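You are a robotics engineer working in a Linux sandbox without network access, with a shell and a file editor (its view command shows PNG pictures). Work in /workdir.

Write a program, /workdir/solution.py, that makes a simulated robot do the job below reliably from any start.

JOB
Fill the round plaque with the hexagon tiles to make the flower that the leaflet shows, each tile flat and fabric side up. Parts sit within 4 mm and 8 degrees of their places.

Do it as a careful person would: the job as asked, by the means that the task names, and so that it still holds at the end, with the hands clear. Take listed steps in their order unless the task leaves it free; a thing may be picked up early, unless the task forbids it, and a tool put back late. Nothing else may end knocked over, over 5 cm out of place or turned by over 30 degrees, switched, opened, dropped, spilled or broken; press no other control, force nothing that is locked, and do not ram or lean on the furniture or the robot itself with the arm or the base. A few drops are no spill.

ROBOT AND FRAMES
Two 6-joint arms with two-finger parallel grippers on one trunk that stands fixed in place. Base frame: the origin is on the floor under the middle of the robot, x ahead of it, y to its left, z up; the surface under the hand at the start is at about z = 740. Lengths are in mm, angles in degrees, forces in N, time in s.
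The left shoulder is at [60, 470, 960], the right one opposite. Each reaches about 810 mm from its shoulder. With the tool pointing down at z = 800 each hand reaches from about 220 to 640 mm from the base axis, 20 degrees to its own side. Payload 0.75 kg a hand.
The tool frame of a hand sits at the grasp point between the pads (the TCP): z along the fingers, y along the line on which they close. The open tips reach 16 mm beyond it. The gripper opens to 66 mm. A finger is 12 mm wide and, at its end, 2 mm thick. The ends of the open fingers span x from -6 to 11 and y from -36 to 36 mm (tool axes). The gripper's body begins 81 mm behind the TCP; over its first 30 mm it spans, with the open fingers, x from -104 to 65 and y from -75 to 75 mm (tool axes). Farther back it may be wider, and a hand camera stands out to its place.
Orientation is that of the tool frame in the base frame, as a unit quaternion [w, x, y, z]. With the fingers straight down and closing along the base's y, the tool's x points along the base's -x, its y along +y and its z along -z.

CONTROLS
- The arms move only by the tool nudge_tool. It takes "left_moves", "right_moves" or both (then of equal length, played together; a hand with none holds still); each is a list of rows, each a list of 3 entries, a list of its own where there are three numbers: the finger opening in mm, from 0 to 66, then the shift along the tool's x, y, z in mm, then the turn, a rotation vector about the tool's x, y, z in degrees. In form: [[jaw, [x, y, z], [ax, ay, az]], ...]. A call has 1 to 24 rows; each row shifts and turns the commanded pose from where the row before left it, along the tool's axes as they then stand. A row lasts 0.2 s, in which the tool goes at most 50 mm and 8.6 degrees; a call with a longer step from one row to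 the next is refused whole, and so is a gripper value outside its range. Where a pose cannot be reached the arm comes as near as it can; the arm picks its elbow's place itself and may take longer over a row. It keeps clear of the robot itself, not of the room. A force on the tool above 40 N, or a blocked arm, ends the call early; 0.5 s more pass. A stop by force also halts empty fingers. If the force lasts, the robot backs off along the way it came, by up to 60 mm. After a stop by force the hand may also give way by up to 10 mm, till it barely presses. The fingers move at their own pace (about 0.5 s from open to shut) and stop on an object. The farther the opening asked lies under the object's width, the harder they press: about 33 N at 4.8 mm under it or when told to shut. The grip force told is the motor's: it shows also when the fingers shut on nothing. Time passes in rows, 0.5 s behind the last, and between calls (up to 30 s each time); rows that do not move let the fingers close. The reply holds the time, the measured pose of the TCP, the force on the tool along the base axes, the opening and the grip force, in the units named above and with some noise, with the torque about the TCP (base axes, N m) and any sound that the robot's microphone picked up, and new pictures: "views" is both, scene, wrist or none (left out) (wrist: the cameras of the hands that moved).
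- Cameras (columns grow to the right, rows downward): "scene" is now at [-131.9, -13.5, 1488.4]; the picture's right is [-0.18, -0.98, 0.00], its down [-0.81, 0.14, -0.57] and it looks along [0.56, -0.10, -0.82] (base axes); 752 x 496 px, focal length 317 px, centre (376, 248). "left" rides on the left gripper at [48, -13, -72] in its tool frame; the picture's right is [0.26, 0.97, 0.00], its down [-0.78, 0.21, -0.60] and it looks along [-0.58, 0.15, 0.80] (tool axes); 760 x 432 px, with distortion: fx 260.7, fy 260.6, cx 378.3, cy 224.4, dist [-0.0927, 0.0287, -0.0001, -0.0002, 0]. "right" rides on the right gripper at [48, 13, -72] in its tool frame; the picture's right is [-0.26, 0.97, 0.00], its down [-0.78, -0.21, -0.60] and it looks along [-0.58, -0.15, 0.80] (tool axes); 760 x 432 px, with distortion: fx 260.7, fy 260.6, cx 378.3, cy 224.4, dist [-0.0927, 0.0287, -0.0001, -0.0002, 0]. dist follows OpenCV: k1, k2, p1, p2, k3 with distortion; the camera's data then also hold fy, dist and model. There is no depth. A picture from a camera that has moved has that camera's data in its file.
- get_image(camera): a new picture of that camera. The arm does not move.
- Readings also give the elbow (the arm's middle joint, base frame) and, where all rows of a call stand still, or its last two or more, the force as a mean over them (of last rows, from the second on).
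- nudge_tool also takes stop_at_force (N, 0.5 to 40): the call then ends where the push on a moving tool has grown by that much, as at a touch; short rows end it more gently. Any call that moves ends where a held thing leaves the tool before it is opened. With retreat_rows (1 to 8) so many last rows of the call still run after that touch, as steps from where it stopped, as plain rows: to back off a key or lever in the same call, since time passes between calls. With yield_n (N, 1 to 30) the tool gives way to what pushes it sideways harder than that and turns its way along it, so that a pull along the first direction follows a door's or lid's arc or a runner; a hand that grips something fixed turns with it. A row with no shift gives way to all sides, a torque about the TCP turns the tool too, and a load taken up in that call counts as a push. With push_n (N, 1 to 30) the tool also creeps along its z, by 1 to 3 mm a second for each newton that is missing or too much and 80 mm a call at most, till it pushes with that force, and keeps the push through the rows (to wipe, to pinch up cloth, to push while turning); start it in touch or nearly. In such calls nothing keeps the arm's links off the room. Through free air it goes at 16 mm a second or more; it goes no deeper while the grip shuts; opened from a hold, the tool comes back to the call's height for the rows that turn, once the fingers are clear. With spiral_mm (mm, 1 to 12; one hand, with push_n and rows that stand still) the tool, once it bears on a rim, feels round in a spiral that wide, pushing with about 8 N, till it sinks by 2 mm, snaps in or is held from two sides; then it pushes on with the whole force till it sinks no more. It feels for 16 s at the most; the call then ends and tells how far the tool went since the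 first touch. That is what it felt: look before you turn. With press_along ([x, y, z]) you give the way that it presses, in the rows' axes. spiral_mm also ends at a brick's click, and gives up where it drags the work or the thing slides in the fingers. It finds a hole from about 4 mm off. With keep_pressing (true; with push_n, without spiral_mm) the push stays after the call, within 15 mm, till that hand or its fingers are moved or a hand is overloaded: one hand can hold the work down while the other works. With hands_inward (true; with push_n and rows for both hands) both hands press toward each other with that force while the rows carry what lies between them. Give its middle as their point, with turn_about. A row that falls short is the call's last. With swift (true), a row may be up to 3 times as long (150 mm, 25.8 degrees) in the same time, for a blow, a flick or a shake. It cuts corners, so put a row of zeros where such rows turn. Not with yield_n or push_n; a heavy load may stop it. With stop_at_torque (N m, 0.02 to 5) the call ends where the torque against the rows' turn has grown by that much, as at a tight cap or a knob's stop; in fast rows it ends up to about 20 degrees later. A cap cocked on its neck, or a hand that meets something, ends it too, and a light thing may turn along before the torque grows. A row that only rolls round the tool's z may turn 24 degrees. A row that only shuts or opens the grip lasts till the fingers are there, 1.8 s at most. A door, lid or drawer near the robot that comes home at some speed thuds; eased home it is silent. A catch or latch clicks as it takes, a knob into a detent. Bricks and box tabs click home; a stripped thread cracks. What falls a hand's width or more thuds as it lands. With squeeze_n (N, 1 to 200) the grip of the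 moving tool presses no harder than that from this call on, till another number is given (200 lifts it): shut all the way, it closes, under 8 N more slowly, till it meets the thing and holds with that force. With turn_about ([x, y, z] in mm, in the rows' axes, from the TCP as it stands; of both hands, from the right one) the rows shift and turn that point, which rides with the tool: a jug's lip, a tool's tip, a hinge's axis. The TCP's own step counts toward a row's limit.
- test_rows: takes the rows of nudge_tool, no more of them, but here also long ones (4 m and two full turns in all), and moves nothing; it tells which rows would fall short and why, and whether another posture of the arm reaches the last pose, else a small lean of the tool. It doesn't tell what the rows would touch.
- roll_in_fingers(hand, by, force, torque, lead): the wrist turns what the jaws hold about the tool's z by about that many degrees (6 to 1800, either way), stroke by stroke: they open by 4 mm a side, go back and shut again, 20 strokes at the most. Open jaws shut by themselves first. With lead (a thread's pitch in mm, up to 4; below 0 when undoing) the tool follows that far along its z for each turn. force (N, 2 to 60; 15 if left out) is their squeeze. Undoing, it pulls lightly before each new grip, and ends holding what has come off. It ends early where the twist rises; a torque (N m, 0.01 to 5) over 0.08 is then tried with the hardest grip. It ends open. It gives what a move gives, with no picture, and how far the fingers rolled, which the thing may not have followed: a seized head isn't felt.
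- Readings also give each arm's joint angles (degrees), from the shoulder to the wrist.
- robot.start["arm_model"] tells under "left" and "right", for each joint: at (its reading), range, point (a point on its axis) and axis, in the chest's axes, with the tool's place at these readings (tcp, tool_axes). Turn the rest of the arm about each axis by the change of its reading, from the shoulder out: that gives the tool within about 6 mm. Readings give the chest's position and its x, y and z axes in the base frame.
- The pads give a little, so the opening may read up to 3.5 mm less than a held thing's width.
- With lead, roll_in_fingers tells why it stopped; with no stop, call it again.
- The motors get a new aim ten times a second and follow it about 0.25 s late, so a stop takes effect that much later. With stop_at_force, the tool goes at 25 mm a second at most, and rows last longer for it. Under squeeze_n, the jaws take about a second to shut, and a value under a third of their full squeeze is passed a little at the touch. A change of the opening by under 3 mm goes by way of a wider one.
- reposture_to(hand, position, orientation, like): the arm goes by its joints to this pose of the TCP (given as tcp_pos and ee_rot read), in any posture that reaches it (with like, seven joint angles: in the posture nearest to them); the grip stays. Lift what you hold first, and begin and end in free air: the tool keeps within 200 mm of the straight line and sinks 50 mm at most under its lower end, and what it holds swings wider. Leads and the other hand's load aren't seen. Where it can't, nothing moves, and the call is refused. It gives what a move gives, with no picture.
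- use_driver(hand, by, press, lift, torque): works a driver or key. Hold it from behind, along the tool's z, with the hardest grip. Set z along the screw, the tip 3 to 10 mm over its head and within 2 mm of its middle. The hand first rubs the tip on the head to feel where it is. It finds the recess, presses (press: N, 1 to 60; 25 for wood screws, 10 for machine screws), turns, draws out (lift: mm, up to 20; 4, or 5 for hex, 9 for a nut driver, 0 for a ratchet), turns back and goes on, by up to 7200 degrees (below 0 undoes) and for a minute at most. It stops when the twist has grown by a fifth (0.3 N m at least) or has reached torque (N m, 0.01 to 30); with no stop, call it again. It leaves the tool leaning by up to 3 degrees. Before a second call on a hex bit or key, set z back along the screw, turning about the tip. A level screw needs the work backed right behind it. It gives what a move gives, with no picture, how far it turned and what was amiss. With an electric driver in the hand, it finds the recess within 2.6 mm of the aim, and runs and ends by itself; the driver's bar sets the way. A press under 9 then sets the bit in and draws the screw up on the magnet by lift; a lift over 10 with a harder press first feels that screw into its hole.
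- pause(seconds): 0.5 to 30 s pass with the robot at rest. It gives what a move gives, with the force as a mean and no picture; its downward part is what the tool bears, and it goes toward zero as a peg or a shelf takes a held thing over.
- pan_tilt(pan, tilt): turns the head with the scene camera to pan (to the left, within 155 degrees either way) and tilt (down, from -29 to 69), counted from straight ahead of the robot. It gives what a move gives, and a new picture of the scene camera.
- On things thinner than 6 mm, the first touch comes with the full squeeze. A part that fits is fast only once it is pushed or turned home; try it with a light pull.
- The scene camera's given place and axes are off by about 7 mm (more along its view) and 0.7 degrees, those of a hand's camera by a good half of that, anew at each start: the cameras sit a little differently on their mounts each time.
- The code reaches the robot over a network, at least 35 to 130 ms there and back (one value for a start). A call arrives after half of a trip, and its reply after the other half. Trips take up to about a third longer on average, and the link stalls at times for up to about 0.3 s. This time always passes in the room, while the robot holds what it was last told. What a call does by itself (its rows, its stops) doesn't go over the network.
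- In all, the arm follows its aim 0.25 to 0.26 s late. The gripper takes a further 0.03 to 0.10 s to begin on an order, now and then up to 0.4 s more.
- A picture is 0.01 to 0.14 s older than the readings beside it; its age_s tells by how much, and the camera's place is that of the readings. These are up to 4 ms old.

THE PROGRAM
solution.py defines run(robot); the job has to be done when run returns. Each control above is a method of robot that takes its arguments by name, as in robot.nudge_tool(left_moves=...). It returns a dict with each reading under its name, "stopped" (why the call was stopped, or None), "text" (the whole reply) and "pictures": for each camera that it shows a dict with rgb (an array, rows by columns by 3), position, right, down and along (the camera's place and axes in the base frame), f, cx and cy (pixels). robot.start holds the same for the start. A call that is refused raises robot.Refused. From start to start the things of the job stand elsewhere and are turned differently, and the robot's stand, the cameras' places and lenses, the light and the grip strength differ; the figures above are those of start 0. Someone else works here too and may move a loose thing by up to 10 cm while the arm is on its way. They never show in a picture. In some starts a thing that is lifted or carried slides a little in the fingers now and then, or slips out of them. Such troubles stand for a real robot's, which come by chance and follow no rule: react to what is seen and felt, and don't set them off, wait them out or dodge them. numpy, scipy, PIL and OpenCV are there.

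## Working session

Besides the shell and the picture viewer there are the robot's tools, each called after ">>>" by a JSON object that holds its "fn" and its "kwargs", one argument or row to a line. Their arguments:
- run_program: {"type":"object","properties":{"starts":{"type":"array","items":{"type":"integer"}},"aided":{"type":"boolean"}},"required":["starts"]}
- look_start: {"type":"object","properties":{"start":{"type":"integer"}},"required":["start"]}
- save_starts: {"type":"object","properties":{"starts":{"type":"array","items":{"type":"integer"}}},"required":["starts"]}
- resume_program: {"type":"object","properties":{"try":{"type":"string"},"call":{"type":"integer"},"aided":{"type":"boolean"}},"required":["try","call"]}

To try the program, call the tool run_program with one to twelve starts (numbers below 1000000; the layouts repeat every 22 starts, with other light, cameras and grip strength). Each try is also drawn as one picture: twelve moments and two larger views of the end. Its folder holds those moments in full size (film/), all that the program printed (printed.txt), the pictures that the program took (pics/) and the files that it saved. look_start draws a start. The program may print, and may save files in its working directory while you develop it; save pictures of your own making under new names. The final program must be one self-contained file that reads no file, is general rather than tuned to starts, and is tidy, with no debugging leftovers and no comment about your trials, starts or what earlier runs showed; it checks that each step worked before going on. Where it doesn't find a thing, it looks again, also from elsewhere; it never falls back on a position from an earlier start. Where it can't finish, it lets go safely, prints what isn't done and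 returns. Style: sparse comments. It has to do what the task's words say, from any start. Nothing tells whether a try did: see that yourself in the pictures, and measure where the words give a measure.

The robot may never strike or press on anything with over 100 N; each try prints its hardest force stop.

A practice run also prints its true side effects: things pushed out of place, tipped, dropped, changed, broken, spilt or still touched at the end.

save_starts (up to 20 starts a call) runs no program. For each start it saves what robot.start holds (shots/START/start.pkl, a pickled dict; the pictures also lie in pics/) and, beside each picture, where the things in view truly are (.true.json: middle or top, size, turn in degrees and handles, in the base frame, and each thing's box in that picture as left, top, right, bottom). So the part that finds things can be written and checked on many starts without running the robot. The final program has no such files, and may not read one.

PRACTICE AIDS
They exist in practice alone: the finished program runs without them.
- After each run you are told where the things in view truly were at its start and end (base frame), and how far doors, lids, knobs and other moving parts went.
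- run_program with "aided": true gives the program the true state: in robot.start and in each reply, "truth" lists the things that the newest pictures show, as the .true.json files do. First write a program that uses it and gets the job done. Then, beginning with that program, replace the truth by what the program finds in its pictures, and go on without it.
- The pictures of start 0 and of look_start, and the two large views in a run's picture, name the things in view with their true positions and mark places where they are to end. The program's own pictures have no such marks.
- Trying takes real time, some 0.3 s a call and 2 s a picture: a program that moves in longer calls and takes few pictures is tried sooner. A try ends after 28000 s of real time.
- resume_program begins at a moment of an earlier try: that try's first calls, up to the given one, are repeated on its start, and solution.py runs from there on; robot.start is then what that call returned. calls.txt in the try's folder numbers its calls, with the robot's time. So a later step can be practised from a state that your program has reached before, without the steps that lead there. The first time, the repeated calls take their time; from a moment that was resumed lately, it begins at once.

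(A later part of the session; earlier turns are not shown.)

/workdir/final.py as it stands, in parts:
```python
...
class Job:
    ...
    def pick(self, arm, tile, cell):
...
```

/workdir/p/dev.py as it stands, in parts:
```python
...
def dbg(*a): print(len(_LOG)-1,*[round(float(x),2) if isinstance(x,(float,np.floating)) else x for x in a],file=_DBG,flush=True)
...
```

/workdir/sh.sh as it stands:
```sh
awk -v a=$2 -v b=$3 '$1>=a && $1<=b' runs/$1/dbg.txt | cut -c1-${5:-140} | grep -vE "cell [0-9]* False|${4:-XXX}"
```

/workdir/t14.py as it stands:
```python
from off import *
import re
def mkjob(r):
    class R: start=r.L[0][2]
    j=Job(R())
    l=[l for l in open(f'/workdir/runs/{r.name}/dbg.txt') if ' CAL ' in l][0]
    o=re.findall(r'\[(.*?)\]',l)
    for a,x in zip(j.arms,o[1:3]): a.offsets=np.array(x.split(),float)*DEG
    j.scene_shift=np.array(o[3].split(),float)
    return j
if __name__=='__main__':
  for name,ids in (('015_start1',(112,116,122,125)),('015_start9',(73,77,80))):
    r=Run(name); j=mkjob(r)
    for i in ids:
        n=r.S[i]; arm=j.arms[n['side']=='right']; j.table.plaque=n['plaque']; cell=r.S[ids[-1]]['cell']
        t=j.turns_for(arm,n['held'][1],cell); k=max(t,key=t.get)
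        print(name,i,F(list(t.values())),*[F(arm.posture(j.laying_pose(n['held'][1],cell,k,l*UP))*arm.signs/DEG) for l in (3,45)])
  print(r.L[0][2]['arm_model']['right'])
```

>>> {"fn": "run_program", "kwargs": {
  "starts": [110,111,112,113,114,115,116,117,118,119]
}}

```text
start 110: the program ran to its end; ended at 865 s after 567 calls; force stops 0; side effects: none; picture: runs/025_start110/film.png
truly, at the start (base frame, mm): hexagon tile middle [531.0, 323.0, 760.0], turned -34.0 degrees; hexagon tile middle [725.0, -437.0, 760.0], turned -144.0 degrees; hexagon tile middle [699.0, 327.0, 760.0], turned -169.0 degrees; hexagon tile middle [762.0, -327.0, 749.0], turned -55.0 degrees; hexagon tile middle [705.0, -229.0, 760.0], turned 77.0 degrees; hexagon tile middle [480.0, -430.0, 760.0], turned 82.0 degrees; hexagon tile middle [689.0, 220.0, 760.0], turned 25.0 degrees; hexagon tile middle [448.0, 309.0, 760.0], turned -41.0 degrees; hexagon tile middle [604.0, 326.0, 760.0], turned 178.0 degrees; hexagon tile middle [372.0, -240.0, 749.0], turned -149.0 degrees; hexagon tile middle [613.0, -325.0, 760.0], turned -50.0 degrees; hexagon tile middle [351.0, 141.0, 749.0], turned 62.0 degrees; hexagon tile middle [357.0, 49.0, 749.0], turned 137.0 degrees; hexagon tile middle [364.0, 338.0, 749.0], turned 65.0 degrees; hexagon tile middle [357.0, 224.0, 749.0], turned -142.0 degrees; hexagon tile middle [654.0, -497.0, 755.0], turned 2.0 degrees
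truly, at the end (base frame, mm): hexagon tile middle [449.0, -18.0, 776.0], turned -30.0 degrees; hexagon tile middle [606.0, -107.0, 776.0], turned -90.0 degrees; hexagon tile middle [527.0, 28.0, 776.0], turned 150.0 degrees; hexagon tile middle [450.0, -107.0, 776.0], turned -30.0 degrees; hexagon tile middle [528.0, -152.0, 776.0], turned 90.0 degrees; hexagon tile middle [605.0, -17.0, 776.0], turned 150.0 degrees; hexagon tile middle [566.0, 6.0, 776.0], turned -30.0 degrees; hexagon tile middle [450.0, -63.0, 776.0], turned -30.0 degrees; hexagon tile middle [488.0, 5.0, 776.0], turned -150.0 degrees; hexagon tile middle [567.0, -130.0, 776.0], turned -149.0 degrees; hexagon tile middle [489.0, -130.0, 776.0], turned 30.0 degrees; hexagon tile middle [605.0, -62.0, 776.0], turned 30.0 degrees; hexagon tile middle [528.0, -108.0, 776.0], turned 90.0 degrees; hexagon tile middle [566.0, -39.0, 776.0], turned -30.0 degrees; hexagon tile middle [487.0, -39.0, 776.0], turned -90.0 degrees; hexagon tile middle [567.0, -86.0, 776.0], turned -149.0 degrees

start 111: the program ran to its end; ended at 994 s after 629 calls; force stops 0; side effects: none; picture: runs/025_start111/film.png
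truly, at the start (base frame, mm): hexagon tile middle [715.0, 278.0, 760.0], turned 172.0 degrees; hexagon tile middle [660.0, -139.0, 760.0], turned -41.0 degrees; hexagon tile middle [411.0, 248.0, 749.0], turned -128.0 degrees; hexagon tile middle [678.0, -231.0, 760.0], turned 157.0 degrees; hexagon tile middle [490.0, -279.0, 760.0], turned 11.0 degrees; hexagon tile middle [737.0, -352.0, 760.0], turned -164.0 degrees; hexagon tile middle [736.0, 411.0, 760.0], turned 176.0 degrees; hexagon tile middle [654.0, 284.0, 760.0], turned 178.0 degrees; hexagon tile middle [637.0, 370.0, 760.0], turned 87.0 degrees; hexagon tile middle [416.0, -118.0, 749.0], turned -61.0 degrees; hexagon tile middle [627.0, -339.0, 760.0], turned 61.0 degrees; hexagon tile middle [562.0, 335.0, 760.0], turned -59.0 degrees; hexagon tile middle [412.0, 370.0, 749.0], turned 75.0 degrees; hexagon tile middle [499.0, 494.0, 756.0], turned 35.0 degrees; hexagon tile middle [607.0, 497.0, 755.0], turned 154.0 degrees; hexagon tile middle [510.0, -357.0, 760.0], turned 65.0 degrees
truly, at the end (base frame, mm): hexagon tile middle [635.0, 29.0, 776.0], turned 150.0 degrees; hexagon tile middle [479.0, 119.0, 776.0], turned -30.0 degrees; hexagon tile middle [634.0, 119.0, 776.0], turned -89.0 degrees; hexagon tile middle [556.0, 164.0, 776.0], turned -150.0 degrees; hexagon tile middle [557.0, -16.0, 776.0], turned 90.0 degrees; hexagon tile middle [479.0, 29.0, 776.0], turned -90.0 degrees; hexagon tile middle [479.0, 73.0, 776.0], turned 150.0 degrees; hexagon tile middle [517.0, 141.0, 776.0], turned 90.0 degrees; hexagon tile middle [635.0, 74.0, 776.0], turned 90.0 degrees; hexagon tile middle [596.0, 7.0, 776.0], turned -90.0 degrees; hexagon tile middle [518.0, 6.0, 776.0], turned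 151.0 degrees; hexagon tile middle [595.0, 142.0, 776.0], turned -30.0 degrees; hexagon tile middle [556.0, 28.0, 776.0], turned 91.0 degrees; hexagon tile middle [518.0, 95.0, 776.0], turned -89.0 degrees; hexagon tile middle [597.0, 96.0, 776.0], turned 30.0 degrees; hexagon tile middle [519.0, 51.0, 776.0], turned 151.0 degrees
Looking again: a green tile does not sit flat in its place.

start 112: the program ran to its end; ended at 633 s after 350 calls; force stops 0; side effects: none; picture: runs/025_start112/film.png
truly, at the start (base frame, mm): hexagon tile middle [574.0, 294.0, 760.0], turned -180.0 degrees; hexagon tile middle [632.0, -140.0, 760.0], turned -71.0 degrees; hexagon tile middle [362.0, 207.0, 749.0], turned 36.0 degrees; hexagon tile middle [745.0, -237.0, 757.0], turned -113.0 degrees; hexagon tile middle [539.0, -331.0, 760.0], turned 32.0 degrees; hexagon tile middle [609.0, -227.0, 760.0], turned -64.0 degrees; hexagon tile middle [492.0, 316.0, 760.0], turned 105.0 degrees; hexagon tile middle [635.0, 463.0, 760.0], turned -51.0 degrees; hexagon tile middle [736.0, 413.0, 760.0], turned 163.0 degrees; hexagon tile middle [360.0, -85.0, 749.0], turned 130.0 degrees; hexagon tile middle [693.0, -356.0, 760.0], turned -20.0 degrees; hexagon tile middle [692.0, 231.0, 760.0], turned -46.0 degrees; hexagon tile middle [532.0, 410.0, 760.0], turned -74.0 degrees; hexagon tile middle [420.0, 423.0, 760.0], turned 88.0 degrees; hexagon tile middle [360.0, 346.0, 749.0], turned 85.0 degrees; hexagon tile middle [445.0, -145.0, 760.0], turned -64.0 degrees
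truly, at the end (base frame, mm): hexagon tile middle [448.0, 108.0, 776.0], turned -149.0 degrees; hexagon tile middle [604.0, 108.0, 776.0], turned -29.0 degrees; hexagon tile middle [449.0, 18.0, 776.0], turned 90.0 degrees; hexagon tile middle [746.0, -237.0, 757.0], turned -113.0 degrees; hexagon tile middle [526.0, -26.0, 776.0], turned 30.0 degrees; hexagon tile middle [526.0, 153.0, 776.0], turned -30.0 degrees; hexagon tile middle [492.0, 316.0, 760.0], turned 105.0 degrees; hexagon tile middle [635.0, 463.0, 760.0], turned -51.0 degrees; hexagon tile middle [736.0, 413.0, 760.0], turned 163.0 degrees; hexagon tile middle [360.0, -85.0, 749.0], turned 130.0 degrees; hexagon tile middle [693.0, -356.0, 760.0], turned -20.0 degrees; hexagon tile middle [692.0, 231.0, 760.0], turned -45.0 degrees; hexagon tile middle [532.0, 410.0, 760.0], turned -74.0 degrees; hexagon tile middle [420.0, 423.0, 760.0], turned 88.0 degrees; hexagon tile middle [360.0, 346.0, 749.0], turned 85.0 degrees; hexagon tile middle [445.0, -145.0, 760.0], turned -64.0 degrees
Looking again: the right arm cannot reach.
Looking again: the right arm cannot reach.
Looking again: the right arm cannot reach.
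Looking again: the right arm cannot reach.
Looking again: the right arm cannot reach.
Looking again: the right arm cannot reach.
Looking again: the right arm cannot reach.
Looking again: the right arm cannot reach.
Looking again: the right arm cannot reach.
Looking again: the right arm cannot reach.
Giving up: too many setbacks in a row.
Not done: a green tile is not laid.
Not done: a blue tile is not laid.
Not done: a blue tile is not laid.
Not done: a blue tile is not laid.
Not done: a blue tile is not laid.
Not done: a blue tile is not laid.
Not done: a blue tile is not laid.
Not done: a red tile is not laid.
Not done: a red tile is not laid.
Not done: a red tile is not laid.
Not done: a pink tile is not laid.
Not done: a pink tile is not laid.
Not done: a pink tile is not laid.
Not done: a yellow tile is not laid.

start 113: the program ran to its end; ended at 960 s after 533 calls; force stops 0; side effects: none; picture: runs/025_start113/film.png
truly, at the start (base frame, mm): hexagon tile middle [453.0, 215.0, 760.0], turned -119.0 degrees; hexagon tile middle [610.0, -239.0, 760.0], turned -41.0 degrees; hexagon tile middle [367.0, 223.0, 749.0], turned -8.0 degrees; hexagon tile middle [741.0, -380.0, 759.0], turned 46.0 degrees; hexagon tile middle [371.0, -374.0, 749.0], turned -144.0 degrees; hexagon tile middle [509.0, -446.0, 760.0], turned 77.0 degrees; hexagon tile middle [608.0, 176.0, 760.0], turned 25.0 degrees; hexagon tile middle [758.0, 302.0, 755.0], turned -91.0 degrees; hexagon tile middle [677.0, 384.0, 759.0], turned -71.0 degrees; hexagon tile middle [430.0, -303.0, 760.0], turned -89.0 degrees; hexagon tile middle [455.0, -232.0, 760.0], turned -140.0 degrees; hexagon tile middle [608.0, 319.0, 760.0], turned -176.0 degrees; hexagon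 tile middle [410.0, 390.0, 757.0], turned -73.0 degrees; hexagon tile middle [409.0, 314.0, 760.0], turned -163.0 degrees; hexagon tile middle [551.0, 392.0, 756.0], turned 158.0 degrees; hexagon tile middle [634.0, -434.0, 760.0], turned -55.0 degrees
truly, at the end (base frame, mm): hexagon tile middle [448.0, -15.0, 776.0], turned -90.0 degrees; hexagon tile middle [604.0, -16.0, 776.0], turned -30.0 degrees; hexagon tile middle [527.0, 30.0, 776.0], turned 30.0 degrees; hexagon tile middle [603.0, -106.0, 776.0], turned 90.0 degrees; hexagon tile middle [448.0, -105.0, 776.0], turned -150.0 degrees; hexagon tile middle [525.0, -150.0, 776.0], turned -150.0 degrees; hexagon tile middle [448.0, -61.0, 776.0], turned 30.0 degrees; hexagon tile middle [758.0, 302.0, 755.0], turned -91.0 degrees; hexagon tile middle [488.0, 7.0, 776.0], turned 150.0 degrees; hexagon tile middle [604.0, -61.0, 776.0], turned -90.0 degrees; hexagon tile middle [487.0, -128.0, 776.0], turned -90.0 degrees; hexagon tile middle [564.0, 7.0, 776.0], turned -150.0 degrees; hexagon tile middle [410.0, 391.0, 757.0], turned -73.0 degrees; hexagon tile middle [409.0, 314.0, 760.0], turned -163.0 degrees; hexagon tile middle [551.0, 393.0, 756.0], turned 158.0 degrees; hexagon tile middle [634.0, -434.0, 760.0], turned -55.0 degrees
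Looking again: the left arm cannot reach.
Looking again: the left arm cannot reach.
Looking again: the left arm cannot reach.
Looking again: the left arm cannot reach.
Looking again: the left arm cannot reach.
Looking again: the left arm cannot reach.
Looking again: the left arm cannot reach.
Looking again: the blue tile is not where it was.
Looking again: the left arm cannot reach.
Looking again: the left arm cannot reach.
Giving up: too many setbacks in a row.
Not done: a blue tile is not laid.
Not done: a red tile is not laid.
Not done: a red tile is not laid.
Not done: a red tile is not laid.
Not done: a pink tile is not laid.
Not done: a pink tile is not laid.
Not done: a pink tile is not laid.
Not done: a yellow tile is not laid.

start 114: the program ran to its end; ended at 937 s after 611 calls; force stops 0; side effects: none; picture: runs/025_start114/film.png
truly, at the start (base frame, mm): hexagon tile middle [685.0, 275.0, 760.0], turned 111.0 degrees; hexagon tile middle [572.0, -439.0, 760.0], turned 121.0 degrees; hexagon tile middle [534.0, 131.0, 760.0], turned -22.0 degrees; hexagon tile middle [475.0, -280.0, 760.0], turned -1.0 degrees; hexagon tile middle [410.0, -265.0, 760.0], turned 14.0 degrees; hexagon tile middle [655.0, -497.0, 755.0], turned -8.0 degrees; hexagon tile middle [455.0, 205.0, 760.0], turned -150.0 degrees; hexagon tile middle [472.0, 398.0, 755.0], turned -160.0 degrees; hexagon tile middle [605.0, 367.0, 760.0], turned 12.0 degrees; hexagon tile middle [368.0, -346.0, 749.0], turned -50.0 degrees; hexagon tile middle [445.0, -391.0, 760.0], turned 166.0 degrees; hexagon tile middle [372.0, 82.0, 749.0], turned -78.0 degrees; hexagon tile middle [532.0, 310.0, 760.0], turned -74.0 degrees; hexagon tile middle [368.0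, 176.0, 749.0], turned 168.0 degrees; hexagon tile middle [386.0, 364.0, 755.0], turned 13.0 degrees; hexagon tile middle [646.0, -421.0, 760.0], turned 16.0 degrees
truly, at the end (base frame, mm): hexagon tile middle [524.0, 26.0, 776.0], turned 90.0 degrees; hexagon tile middle [447.0, -109.0, 776.0], turned -150.0 degrees; hexagon tile middle [447.0, -20.0, 776.0], turned -30.0 degrees; hexagon tile middle [602.0, -19.0, 776.0], turned -30.0 degrees; hexagon tile middle [525.0, -154.0, 776.0], turned -30.0 degrees; hexagon tile middle [603.0, -109.0, 776.0], turned 90.0 degrees; hexagon tile middle [486.0, 3.0, 776.0], turned -150.0 degrees; hexagon tile middle [447.0, -65.0, 776.0], turned 90.0 degrees; hexagon tile middle [563.0, 4.0, 776.0], turned -30.0 degrees; hexagon tile middle [486.0, -132.0, 776.0], turned 31.0 degrees; hexagon tile middle [603.0, -64.0, 776.0], turned -90.0 degrees; hexagon tile middle [564.0, -132.0, 776.0], turned -90.0 degrees; hexagon tile middle [564.0, -40.0, 776.0], turned -90.0 degrees; hexagon tile middle [524.0, -110.0, 776.0], turned 151.0 degrees; hexagon tile middle [485.0, -41.0, 776.0], turned 30.0 degrees; hexagon tile middle [487.0, -87.0, 776.0], turned 89.0 degrees
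Looking again: the green tile is not where it was.

start 115: the program ran to its end; ended at 904 s after 581 calls; force stops 0; side effects: none; picture: runs/025_start115/film.png
truly, at the start (base frame, mm): hexagon tile middle [356.0, 206.0, 749.0], turned -52.0 degrees; hexagon tile middle [701.0, -426.0, 760.0], turned 34.0 degrees; hexagon tile middle [735.0, 232.0, 760.0], turned -144.0 degrees; hexagon tile middle [524.0, -226.0, 760.0], turned 104.0 degrees; hexagon tile middle [355.0, -320.0, 749.0], turned 161.0 degrees; hexagon tile middle [465.0, -475.0, 760.0], turned 13.0 degrees; hexagon tile middle [361.0, -20.0, 749.0], turned -47.0 degrees; hexagon tile middle [652.0, 139.0, 760.0], turned -29.0 degrees; hexagon tile middle [642.0, 322.0, 760.0], turned 21.0 degrees; hexagon tile middle [361.0, -246.0, 749.0], turned -173.0 degrees; hexagon tile middle [746.0, -345.0, 757.0], turned 50.0 degrees; hexagon tile middle [499.0, 411.0, 749.0], turned 67.0 degrees; hexagon tile middle [371.0, 72.0, 749.0], turned 170.0 degrees; hexagon tile middle [452.0, 187.0, 760.0], turned 24.0 degrees; hexagon tile middle [355.0, -93.0, 749.0], turned -91.0 degrees; hexagon tile middle [544.0, -414.0, 760.0], turned -69.0 degrees
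truly, at the end (base frame, mm): hexagon tile middle [453.0, -102.0, 776.0], turned -30.0 degrees; hexagon tile middle [609.0, -13.0, 776.0], turned 150.0 degrees; hexagon tile middle [531.0, 32.0, 776.0], turned 149.0 degrees; hexagon tile middle [453.0, -12.0, 776.0], turned 90.0 degrees; hexagon tile middle [531.0, -148.0, 776.0], turned 150.0 degrees; hexagon tile middle [609.0, -102.0, 776.0], turned 90.0 degrees; hexagon tile middle [570.0, -125.0, 776.0], turned -150.0 degrees; hexagon tile middle [570.0, 10.0, 776.0], turned -30.0 degrees; hexagon tile middle [453.0, -58.0, 776.0], turned 30.0 degrees; hexagon tile middle [492.0, -125.0, 776.0], turned -150.0 degrees; hexagon tile middle [609.0, -58.0, 776.0], turned 90.0 degrees; hexagon tile middle [492.0, 10.0, 776.0], turned -30.0 degrees; hexagon tile middle [531.0, -103.0, 776.0], turned 150.0 degrees; hexagon tile middle [491.0, -35.0, 776.0], turned 30.0 degrees; hexagon tile middle [571.0, -34.0, 776.0], turned -29.0 degrees; hexagon tile middle [571.0, -81.0, 776.0], turned 30.0 degrees
Looking again: a pink tile does not sit flat in its place.

start 116: the program ran to its end; ended at 1001 s after 637 calls; force stops 0; side effects: none; picture: runs/025_start116/film.png
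truly, at the start (base frame, mm): hexagon tile middle [472.0, 453.0, 754.0], turned 170.0 degrees; hexagon tile middle [610.0, -189.0, 760.0], turned -41.0 degrees; hexagon tile middle [364.0, 309.0, 749.0], turned 86.0 degrees; hexagon tile middle [733.0, -306.0, 760.0], turned -164.0 degrees; hexagon tile middle [392.0, -262.0, 756.0], turned -106.0 degrees; hexagon tile middle [616.0, -342.0, 760.0], turned 16.0 degrees; hexagon tile middle [349.0, 227.0, 749.0], turned 11.0 degrees; hexagon tile middle [564.0, 269.0, 760.0], turned -109.0 degrees; hexagon tile middle [702.0, 365.0, 760.0], turned -89.0 degrees; hexagon tile middle [351.0, -146.0, 749.0], turned -55.0 degrees; hexagon tile middle [689.0, -217.0, 760.0], turned 59.0 degrees; hexagon tile middle [537.0, 353.0, 760.0], turned 80.0 degrees; hexagon tile middle [358.0, 153.0, 749.0], turned 68.0 degrees; hexagon tile middle [703.0, 294.0, 760.0], turned -9.0 degrees; hexagon tile middle [361.0, 381.0, 749.0], turned 46.0 degrees; hexagon tile middle [434.0, -359.0, 760.0], turned -155.0 degrees
truly, at the end (base frame, mm): hexagon tile middle [604.0, 36.0, 776.0], turned -30.0 degrees; hexagon tile middle [448.0, -54.0, 776.0], turned -30.0 degrees; hexagon tile middle [448.0, 36.0, 776.0], turned 90.0 degrees; hexagon tile middle [527.0, -99.0, 776.0], turned -150.0 degrees; hexagon tile middle [604.0, -54.0, 776.0], turned -150.0 degrees; hexagon tile middle [526.0, 81.0, 776.0], turned 90.0 degrees; hexagon tile middle [487.0, 58.0, 776.0], turned -30.0 degrees; hexagon tile middle [564.0, 58.0, 776.0], turned -90.0 degrees; hexagon tile middle [487.0, -76.0, 776.0], turned -90.0 degrees; hexagon tile middle [565.0, -77.0, 776.0], turned -90.0 degrees; hexagon tile middle [604.0, -9.0, 776.0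], turned 90.0 degrees; hexagon tile middle [448.0, -9.0, 776.0], turned 90.0 degrees; hexagon tile middle [486.0, 13.0, 776.0], turned 90.0 degrees; hexagon tile middle [567.0, 13.0, 776.0], turned -30.0 degrees; hexagon tile middle [526.0, -55.0, 776.0], turned 30.0 degrees; hexagon tile middle [565.0, -31.0, 776.0], turned -90.0 degrees
Looking again: the green tile is not where it was.

start 117: the program ran to its end; ended at 930 s after 607 calls; force stops 0; side effects: none; picture: runs/025_start117/film.png
truly, at the start (base frame, mm): hexagon tile middle [595.0, 446.0, 755.0], turned -38.0 degrees; hexagon tile middle [680.0, -194.0, 760.0], turned 74.0 degrees; hexagon tile middle [362.0, 332.0, 749.0], turned -81.0 degrees; hexagon tile middle [676.0, -409.0, 760.0], turned -8.0 degrees; hexagon tile middle [387.0, -287.0, 755.0], turned -132.0 degrees; hexagon tile middle [478.0, -407.0, 760.0], turned -94.0 degrees; hexagon tile middle [392.0, 197.0, 756.0], turned 28.0 degrees; hexagon tile middle [685.0, 236.0, 760.0], turned -103.0 degrees; hexagon tile middle [613.0, 322.0, 760.0], turned 128.0 degrees; hexagon tile middle [451.0, -192.0, 760.0], turned -86.0 degrees; hexagon tile middle [551.0, -419.0, 760.0], turned -11.0 degrees; hexagon tile middle [705.0, 376.0, 760.0], turned -29.0 degrees; hexagon tile middle [520.0, 434.0, 759.0], turned 8.0 degrees; hexagon tile middle [450.0, 311.0, 760.0], turned 101.0 degrees; hexagon tile middle [526.0, 278.0, 760.0], turned 172.0 degrees; hexagon tile middle [375.0, -214.0, 749.0], turned 82.0 degrees
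truly, at the end (base frame, mm): hexagon tile middle [447.0, -57.0, 776.0], turned -150.0 degrees; hexagon tile middle [447.0, 32.0, 776.0], turned 90.0 degrees; hexagon tile middle [603.0, 33.0, 776.0], turned -90.0 degrees; hexagon tile middle [525.0, 78.0, 776.0], turned 90.0 degrees; hexagon tile middle [525.0, -102.0, 776.0], turned -149.0 degrees; hexagon tile middle [603.0, -57.0, 776.0], turned 30.0 degrees; hexagon tile middle [447.0, -13.0, 776.0], turned 90.0 degrees; hexagon tile middle [486.0, -80.0, 776.0], turned -150.0 degrees; hexagon tile middle [564.0, 56.0, 776.0], turned 151.0 degrees; hexagon tile middle [602.0, -12.0, 776.0], turned -89.0 degrees; hexagon tile middle [564.0, -79.0, 776.0], turned 91.0 degrees; hexagon tile middle [486.0, 55.0, 776.0], turned -90.0 degrees; hexagon tile middle [485.0, 9.0, 776.0], turned -89.0 degrees; hexagon tile middle [524.0, -58.0, 776.0], turned 91.0 degrees; hexagon tile middle [563.0, 10.0, 776.0], turned -150.0 degrees; hexagon tile middle [487.0, -35.0, 776.0], turned 30.0 degrees

start 118: the program ran to its end; ended at 1035 s after 636 calls; force stops 0; side effects: none; picture: runs/025_start118/film.png
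truly, at the start (base frame, mm): hexagon tile middle [525.0, 392.0, 756.0], turned -166.0 degrees; hexagon tile middle [610.0, -239.0, 760.0], turned -41.0 degrees; hexagon tile middle [548.0, 294.0, 760.0], turned 173.0 degrees; hexagon tile middle [641.0, -350.0, 760.0], turned -44.0 degrees; hexagon tile middle [517.0, -441.0, 760.0], turned 35.0 degrees; hexagon tile middle [386.0, -221.0, 755.0], turned 13.0 degrees; hexagon tile middle [591.0, 135.0, 760.0], turned -151.0 degrees; hexagon tile middle [701.0, 174.0, 760.0], turned -155.0 degrees; hexagon tile middle [446.0, 408.0, 749.0], turned -68.0 degrees; hexagon tile middle [364.0, -40.0, 749.0], turned 17.0 degrees; hexagon tile middle [711.0, -212.0, 760.0], turned 175.0 degrees; hexagon tile middle [369.0, -138.0, 749.0], turned 115.0 degrees; hexagon tile middle [396.0, 315.0, 756.0], turned 43.0 degrees; hexagon tile middle [393.0, 140.0, 756.0], turned 14.0 degrees; hexagon tile middle [475.0, 289.0, 760.0], turned -106.0 degrees; hexagon tile middle [687.0, -441.0, 760.0], turned 90.0 degrees
truly, at the end (base frame, mm): hexagon tile middle [597.0, 14.0, 776.0], turned 90.0 degrees; hexagon tile middle [597.0, -76.0, 776.0], turned -30.0 degrees; hexagon tile middle [518.0, 59.0, 776.0], turned -150.0 degrees; hexagon tile middle [441.0, -77.0, 776.0], turned -30.0 degrees; hexagon tile middle [441.0, 14.0, 776.0], turned 150.0 degrees; hexagon tile middle [519.0, -121.0, 776.0], turned -30.0 degrees; hexagon tile middle [480.0, -99.0, 776.0], turned -150.0 degrees; hexagon tile middle [441.0, -32.0, 776.0], turned 150.0 degrees; hexagon tile middle [557.0, 36.0, 776.0], turned -150.0 degrees; hexagon tile middle [480.0, 36.0, 776.0], turned -90.0 degrees; hexagon tile middle [558.0, -99.0,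 776.0], turned -90.0 degrees; hexagon tile middle [596.0, -30.0, 776.0], turned 90.0 degrees; hexagon tile middle [479.0, -9.0, 776.0], turned 89.0 degrees; hexagon tile middle [517.0, -76.0, 776.0], turned 90.0 degrees; hexagon tile middle [558.0, -8.0, 776.0], turned -90.0 degrees; hexagon tile middle [519.0, 14.0, 776.0], turned -150.0 degrees

start 119: the program ran to its end; ended at 1043 s after 689 calls; force stops 0; side effects: none; picture: runs/025_start119/film.png
truly, at the start (base frame, mm): hexagon tile middle [706.0, 192.0, 760.0], turned -15.0 degrees; hexagon tile middle [752.0, -426.0, 756.0], turned -37.0 degrees; hexagon tile middle [583.0, 171.0, 760.0], turned 58.0 degrees; hexagon tile middle [453.0, -452.0, 760.0], turned 73.0 degrees; hexagon tile middle [450.0, -374.0, 760.0], turned -74.0 degrees; hexagon tile middle [525.0, -421.0, 760.0], turned 163.0 degrees; hexagon tile middle [731.0, 279.0, 760.0], turned 6.0 degrees; hexagon tile middle [360.0, 181.0, 749.0], turned -159.0 degrees; hexagon tile middle [468.0, 349.0, 755.0], turned -92.0 degrees; hexagon tile middle [451.0, -292.0, 760.0], turned -86.0 degrees; hexagon tile middle [359.0, -163.0, 749.0], turned 68.0 degrees; hexagon tile middle [392.0, 93.0, 755.0], turned -71.0 degrees; hexagon tile middle [633.0, 306.0, 760.0], turned 3.0 degrees; hexagon tile middle [390.0, 266.0, 755.0], turned -85.0 degrees; hexagon tile middle [512.0, 90.0, 760.0], turned -102.0 degrees; hexagon tile middle [661.0, -458.0, 760.0], turned -164.0 degrees
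truly, at the end (base frame, mm): hexagon tile middle [465.0, -55.0, 776.0], turned -30.0 degrees; hexagon tile middle [621.0, -145.0, 776.0], turned 30.0 degrees; hexagon tile middle [543.0, -10.0, 776.0], turned 90.0 degrees; hexagon tile middle [621.0, -56.0, 776.0], turned 150.0 degrees; hexagon tile middle [542.0, -190.0, 776.0], turned 30.0 degrees; hexagon tile middle [465.0, -145.0, 776.0], turned -90.0 degrees; hexagon tile middle [465.0, -99.0, 776.0], turned -30.0 degrees; hexagon tile middle [504.0, -33.0, 776.0], turned -150.0 degrees; hexagon tile middle [582.0, -33.0, 776.0], turned 150.0 degrees; hexagon tile middle [621.0, -101.0, 776.0], turned -90.0 degrees; hexagon tile middle [504.0, -168.0, 776.0], turned 90.0 degrees; hexagon tile middle [582.0, -168.0, 776.0], turned -151.0 degrees; hexagon tile middle [583.0, -77.0, 776.0], turned -89.0 degrees; hexagon tile middle [503.0, -77.0, 776.0], turned -29.0 degrees; hexagon tile middle [542.0, -146.0, 776.0], turned -150.0 degrees; hexagon tile middle [582.0, -122.0, 776.0], turned -89.0 degrees
Looking again: a yellow tile does not sit flat in its place.
```

```bash
cd /workdir && for s in 112 113; do echo == $s; grep -E "SETBACK" runs/025_start$s/dbg.txt | cut -c1-60 | tr '\n' ';'; echo; n=$(grep -m1 SETBACK runs/025_start$s/dbg.txt | cut -d' ' -f1); sh sh.sh 025_start$s $((n-7)) $n "cell|locate|plaque" 130; done
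```

```text
== 112
219 SETBACK move the right arm cannot reach 33 0.64;233 SETBACK move the right arm cannot reach 33 0.64;247 SETBACK move the right arm cannot reach 33 0.63;261 SETBACK move the right arm cannot reach 42 0.81;275 SETBACK move the right arm cannot reach 24 0.51;290 SETBACK move the right arm cannot reach 28 0.66;304 SETBACK move the right arm cannot reach 34 0.66;318 SETBACK move the right arm cannot reach 34 0.66;332 SETBACK move the right arm cannot reach 33 0.63;346 SETBACK move the right arm cannot reach 35 0.68;
212      l move 339.5 [524.8 152.8 780.2] err [-0.2 -1.0 -0.4] F [5.6, -3.7, -3.7] 42.7
214      l move 342.0 [525.7 152.4 815.4] err [0.1 -0.3 -0.0] F [-0.4, -0.2, -3.9] 51.9
215 LAID 1 [0.1 0.0 0.0] y-0.2 t0.0 h39 s0.82
215 PICK right green [735.0 -237.0 762.0] y0.0 t0.0 5
216      l move 346.7 [431.9 638.2 977.1] err [-2.8 4.3 1.1] F [4.7, 3.0, -0.1] 51.9
218      r move 351.7 [673.6 -258.2 825.0] err [2.2 0.3 -1.0] F [-7.7, -1.4, 1.9] 66.3
219 SETBACK move the right arm cannot reach 33 0.64
219 LET_GO
== 113
379 SETBACK move the left arm cannot reach 15 0.29;397 SETBACK move the left arm cannot reach 23 0.45;414 SETBACK move the left arm cannot reach 24 0.46;430 SETBACK move the left arm cannot reach 15 0.29;446 SETBACK move the left arm cannot reach 20 0.38;462 SETBACK move the left arm cannot reach 17 0.33;478 SETBACK move the left arm cannot reach 24 0.46;494 SETBACK pick the blue tile is not where it was 18 0.35;512 SETBACK move the left arm cannot reach 22 0.43;529 SETBACK move the left arm cannot reach 16 0.31;
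372      l move 589.4 [492.8 -2.1 785.8] err [-0.9 1.3 -0.6] F [-2.1, 2.5, 3.6] 42.6
373   held [-0.9 -0.0 -4.5 -1.3 1.2 -0.0] h30 s0.94 42.6
374      l step 591.2 [492.9 -2.1 786.0] err [-0.4 0.4 -0.7] F [-4.5, 4.5, 1.5] 42.6
376      l move 593.9 [493.6 -1.3 821.2] err [-1.1 -1.8 2.0] F [1.4, -1.3, -3.3] 51.7
377 LAID 8 [0.5 -0.4 -0.0] y0.1 t0.0 h43 s0.91
377 PICK left blue [753.0 294.0 762.0] y0.0 t0.0 11
378      l move 598.5 [690.0 310.0 825.0] err [1.2 -1.1 0.9] F [-9.6, 1.1, 1.0] 65.4
379 SETBACK move the left arm cannot reach 15 0.29
379 LET_GO
```

```bash
cd /workdir && nproc && python - <<'E'
import glob,re,numpy as np
for d in sorted(glob.glob('runs/01[1-6]_*')+glob.glob('runs/02[25]_*')):
    prev=None
    for l in open(d+'/dbg.txt'):
        if ' SURVEY ' in l:
            ts=[(c,np.array(x.split(),float)) for c,x in re.findall(r'(\w)\[(.*?)\]',l)]
            if prev:
                for c,p in ts:
                    if min([np.hypot(*(p-q)) for k,q in prev if k==c]+[999])>25 and c==pick[0][0]:
                        r=lambda p:min(np.hypot(p[0]-60,p[1]-s) for s in(470,-470))
                        print(d[5:],c,pick[1][:2].round(),'->',p,'d',round(np.hypot(*(p-pick[1][:2]))),'reach',round(r(pick[1])),round(r(p)))
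            prev=ts
        if ' PICK ' in l: pick=(l.split()[3],np.array(re.findall(r'\[(.*?)\]',l)[0].split(),float))
E
cat off.py | head -40; cat t15.py | head -20
```

```text
2
011_start0 g [ 483. -435.] -> [ 789. -213.] d 378 reach 424 773
011_start0 p [531. 132.] -> [ 867. -699.] d 896 reach 580 839
012_start2 b [ 696. -360.] -> [333. -36.] d 487 reach 645 513
012_start4 g [ 573. -438.] -> [ 525. -387.] d 70 reach 514 472
012_start4 r [371. 175.] -> [558. 114.] d 196 reach 429 612
012_start5 b [ 361. -246.] -> [ 567. -297.] d 212 reach 375 536
012_start5 b [ 738. -345.] -> [ 576. -243.] d 191 reach 689 564
014_start4 r [324. 240.] -> [321. 234.] d 7 reach 350 352
014_start4 r [321. 234.] -> [282. 270.] d 53 reach 352 299
014_start4 r [324.  60.] -> [318.  57.] d 7 reach 488 487
014_start4 r [534. 306.] -> [534. 111.] d 195 reach 502 595
015_start1 g [714. 279.] -> [534. 249.] d 182 reach 681 523
015_start1 g [504. 396.] -> [507. 399.] d 4 reach 450 453
015_start1 g [ 732. -351.] -> [ 684. -336.] d 50 reach 682 638
015_start7 g [ 387. -282.] -> [ 288. -291.] d 99 reach 377 290
015_start7 g [ 336. -108.] -> [ 333. -102.] d 7 reach 455 458
015_start8 g [531. 390.] -> [612. 411.] d 84 reach 478 555
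015_start9 g [ 439. -383.] -> [ 612. -276.] d 203 reach 389 585
015_start9 g [ 735. -435.] -> [ 525. -354.] d 225 reach 676 479
015_start9 g [ 525. -354.] -> [ 777. -270.] d 266 reach 479 744
016_start14 r [738. 321.] -> [324. -45.] d 553 reach 694 500
016_start16 g [ 390. -378.] -> [ 588. -357.] d 199 reach 343 540
016_start18 g [ 435. -243.] -> [ 534. -129.] d 151 reach 438 584
016_start19 g [ 374. -116.] -> [ 540. -303.] d 250 reach 473 508
016_start19 g [ 540. -303.] -> [318. -57.] d 331 reach 508 487
016_start19 r [620. 369.] -> [660. 291.] d 88 reach 569 626
025_start111 g [ 657. -138.] -> [849. -90.] d 198 reach 683 876
025_start114 g [ 573. -441.] -> [ 519. -393.] d 72 reach 514 465
025_start115 p [566. 333.] -> [846. 408.] d 290 reach 524 788
025_start116 g [ 609. -348.] -> [ 564. -315.] d 56 reach 562 527
025_start119 y [ 611. -382.] -> [834. -60.] d 392 reach 558 876
from tools import *
import glob as _g; exec(''.join(open(f).read() for f in sorted(_g.glob('/workdir/p/[1-5]_*.py'))))
np.set_printoptions(precision=2,suppress=True,linewidth=200)
def F(v,n=1): return '['+' '.join(f'{x:.{n}f}' for x in np.ravel(v))+']'
def P(T): return F(T[:3,3])+f' y{wrap(yaw_of(T),60*DEG)/DEG:.1f} t{tilt_of(T)/DEG:.1f}'
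class Run:
    def __init__(s,name):
        s.name=name; s.L=rl2(name); s.S=pickle.load(open(f'/workdir/runs/{name}/snap.pkl','rb'))
    def view(s,i):
        n=s.S[i]; p=s.L[i][2]['pictures'][n['side']]; p=dict(p,rgb=img(p))
        v=View(p,n['frame'],n['cast']); v.hide(finger_bodies(n['tool'],n['opening'])); v.raw=p['rgb']; return v,n
def crop(v,place,r=70,k=4,marks=()):
    c=np.int32(v.project(np.asarray(place,float)).round()); x0,y0=c-r
    M=np.array([[k,0,-(x0-.5)*k-.5],[0,k,-(y0-.5)*k-.5]],float)
    im=cv2.warpAffine(v.raw,M,(2*r*k,2*r*k),flags=cv2.INTER_CUBIC)
    for pts,col in marks:
        for u in v.project(pts): cv2.circle(im,tuple(np.int32((M@np.r_[u,1]).round())),1,col,-1)
    return im
def tmark(v,frame,cov=(),col=(0,255,255)): return carry(frame,tile_outline(carry(inverse(frame),v.eye),cov)[0]),col
def pmark(v,frame,col=(255,255,0)): return carry(frame,plaque_outline(carry(inverse(frame),v.eye))[0]),col
from t14 import *
def tbl(r,j,i):
    k=max(x for x in range(i) if r.L[x][0]=='pan_tilt'); p=r.L[k][2]['pictures']['scene']; p=dict(p,rgb=img(p))
    v=View(p,pose(p['position']+j.scene_shift,np.c_[p['right'],p['down'],p['along']]),colour_cast(p['rgb']))
    n=r.S[i]; j.table.plaque=n['plaque']; j.table.survey(v); j.table.plaque=n['plaque']; j.table.laid=dict(n['laid']); j.table.loose=[Tile(c,f) for c,f in n['loose']]
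if __name__=='__main__':
  for name,i,T,cell in (('016_start13',476,pose((372.4,-77.1,749.6),about_z(20.9*DEG)),17),('016_start19',57,pose((374.3,-117.8,748.8),about_z(-8.8*DEG)),5)):
    r=Run(name); j=mkjob(r); tbl(r,j,i)
    t=min(j.table.loose,key=lambda t:apart(t.frame,T)); t.frame=T
    for arm in j.arms:
        c,tool=j.grasp_for(arm,t,cell)
        print(name,arm.side,c,tool is not None and (F(arm.posture(tool)*arm.signs/DEG),F(arm.posture(shifted(tool,70*UP))*arm.signs/DEG),j.table.room(tool,READY,t)))
        for turn in range(0,360,30):
            h=yaw_of(T)+turn*DEG; aside=wrap(h-arm.bearing(T[:3,3]))*arm.inward/DEG
            if -70<aside<130:
                print('  ',turn%60,round(aside),*[f'| {lean}: {j.table.room(tl,READY,t):.0f} '+F((arm.posture(tl)*arm.signs/DEG)[3:],0) for lean in (15,28,35) for tl in [tool_at(T[:3,3]+UP,h,lean)]])
```

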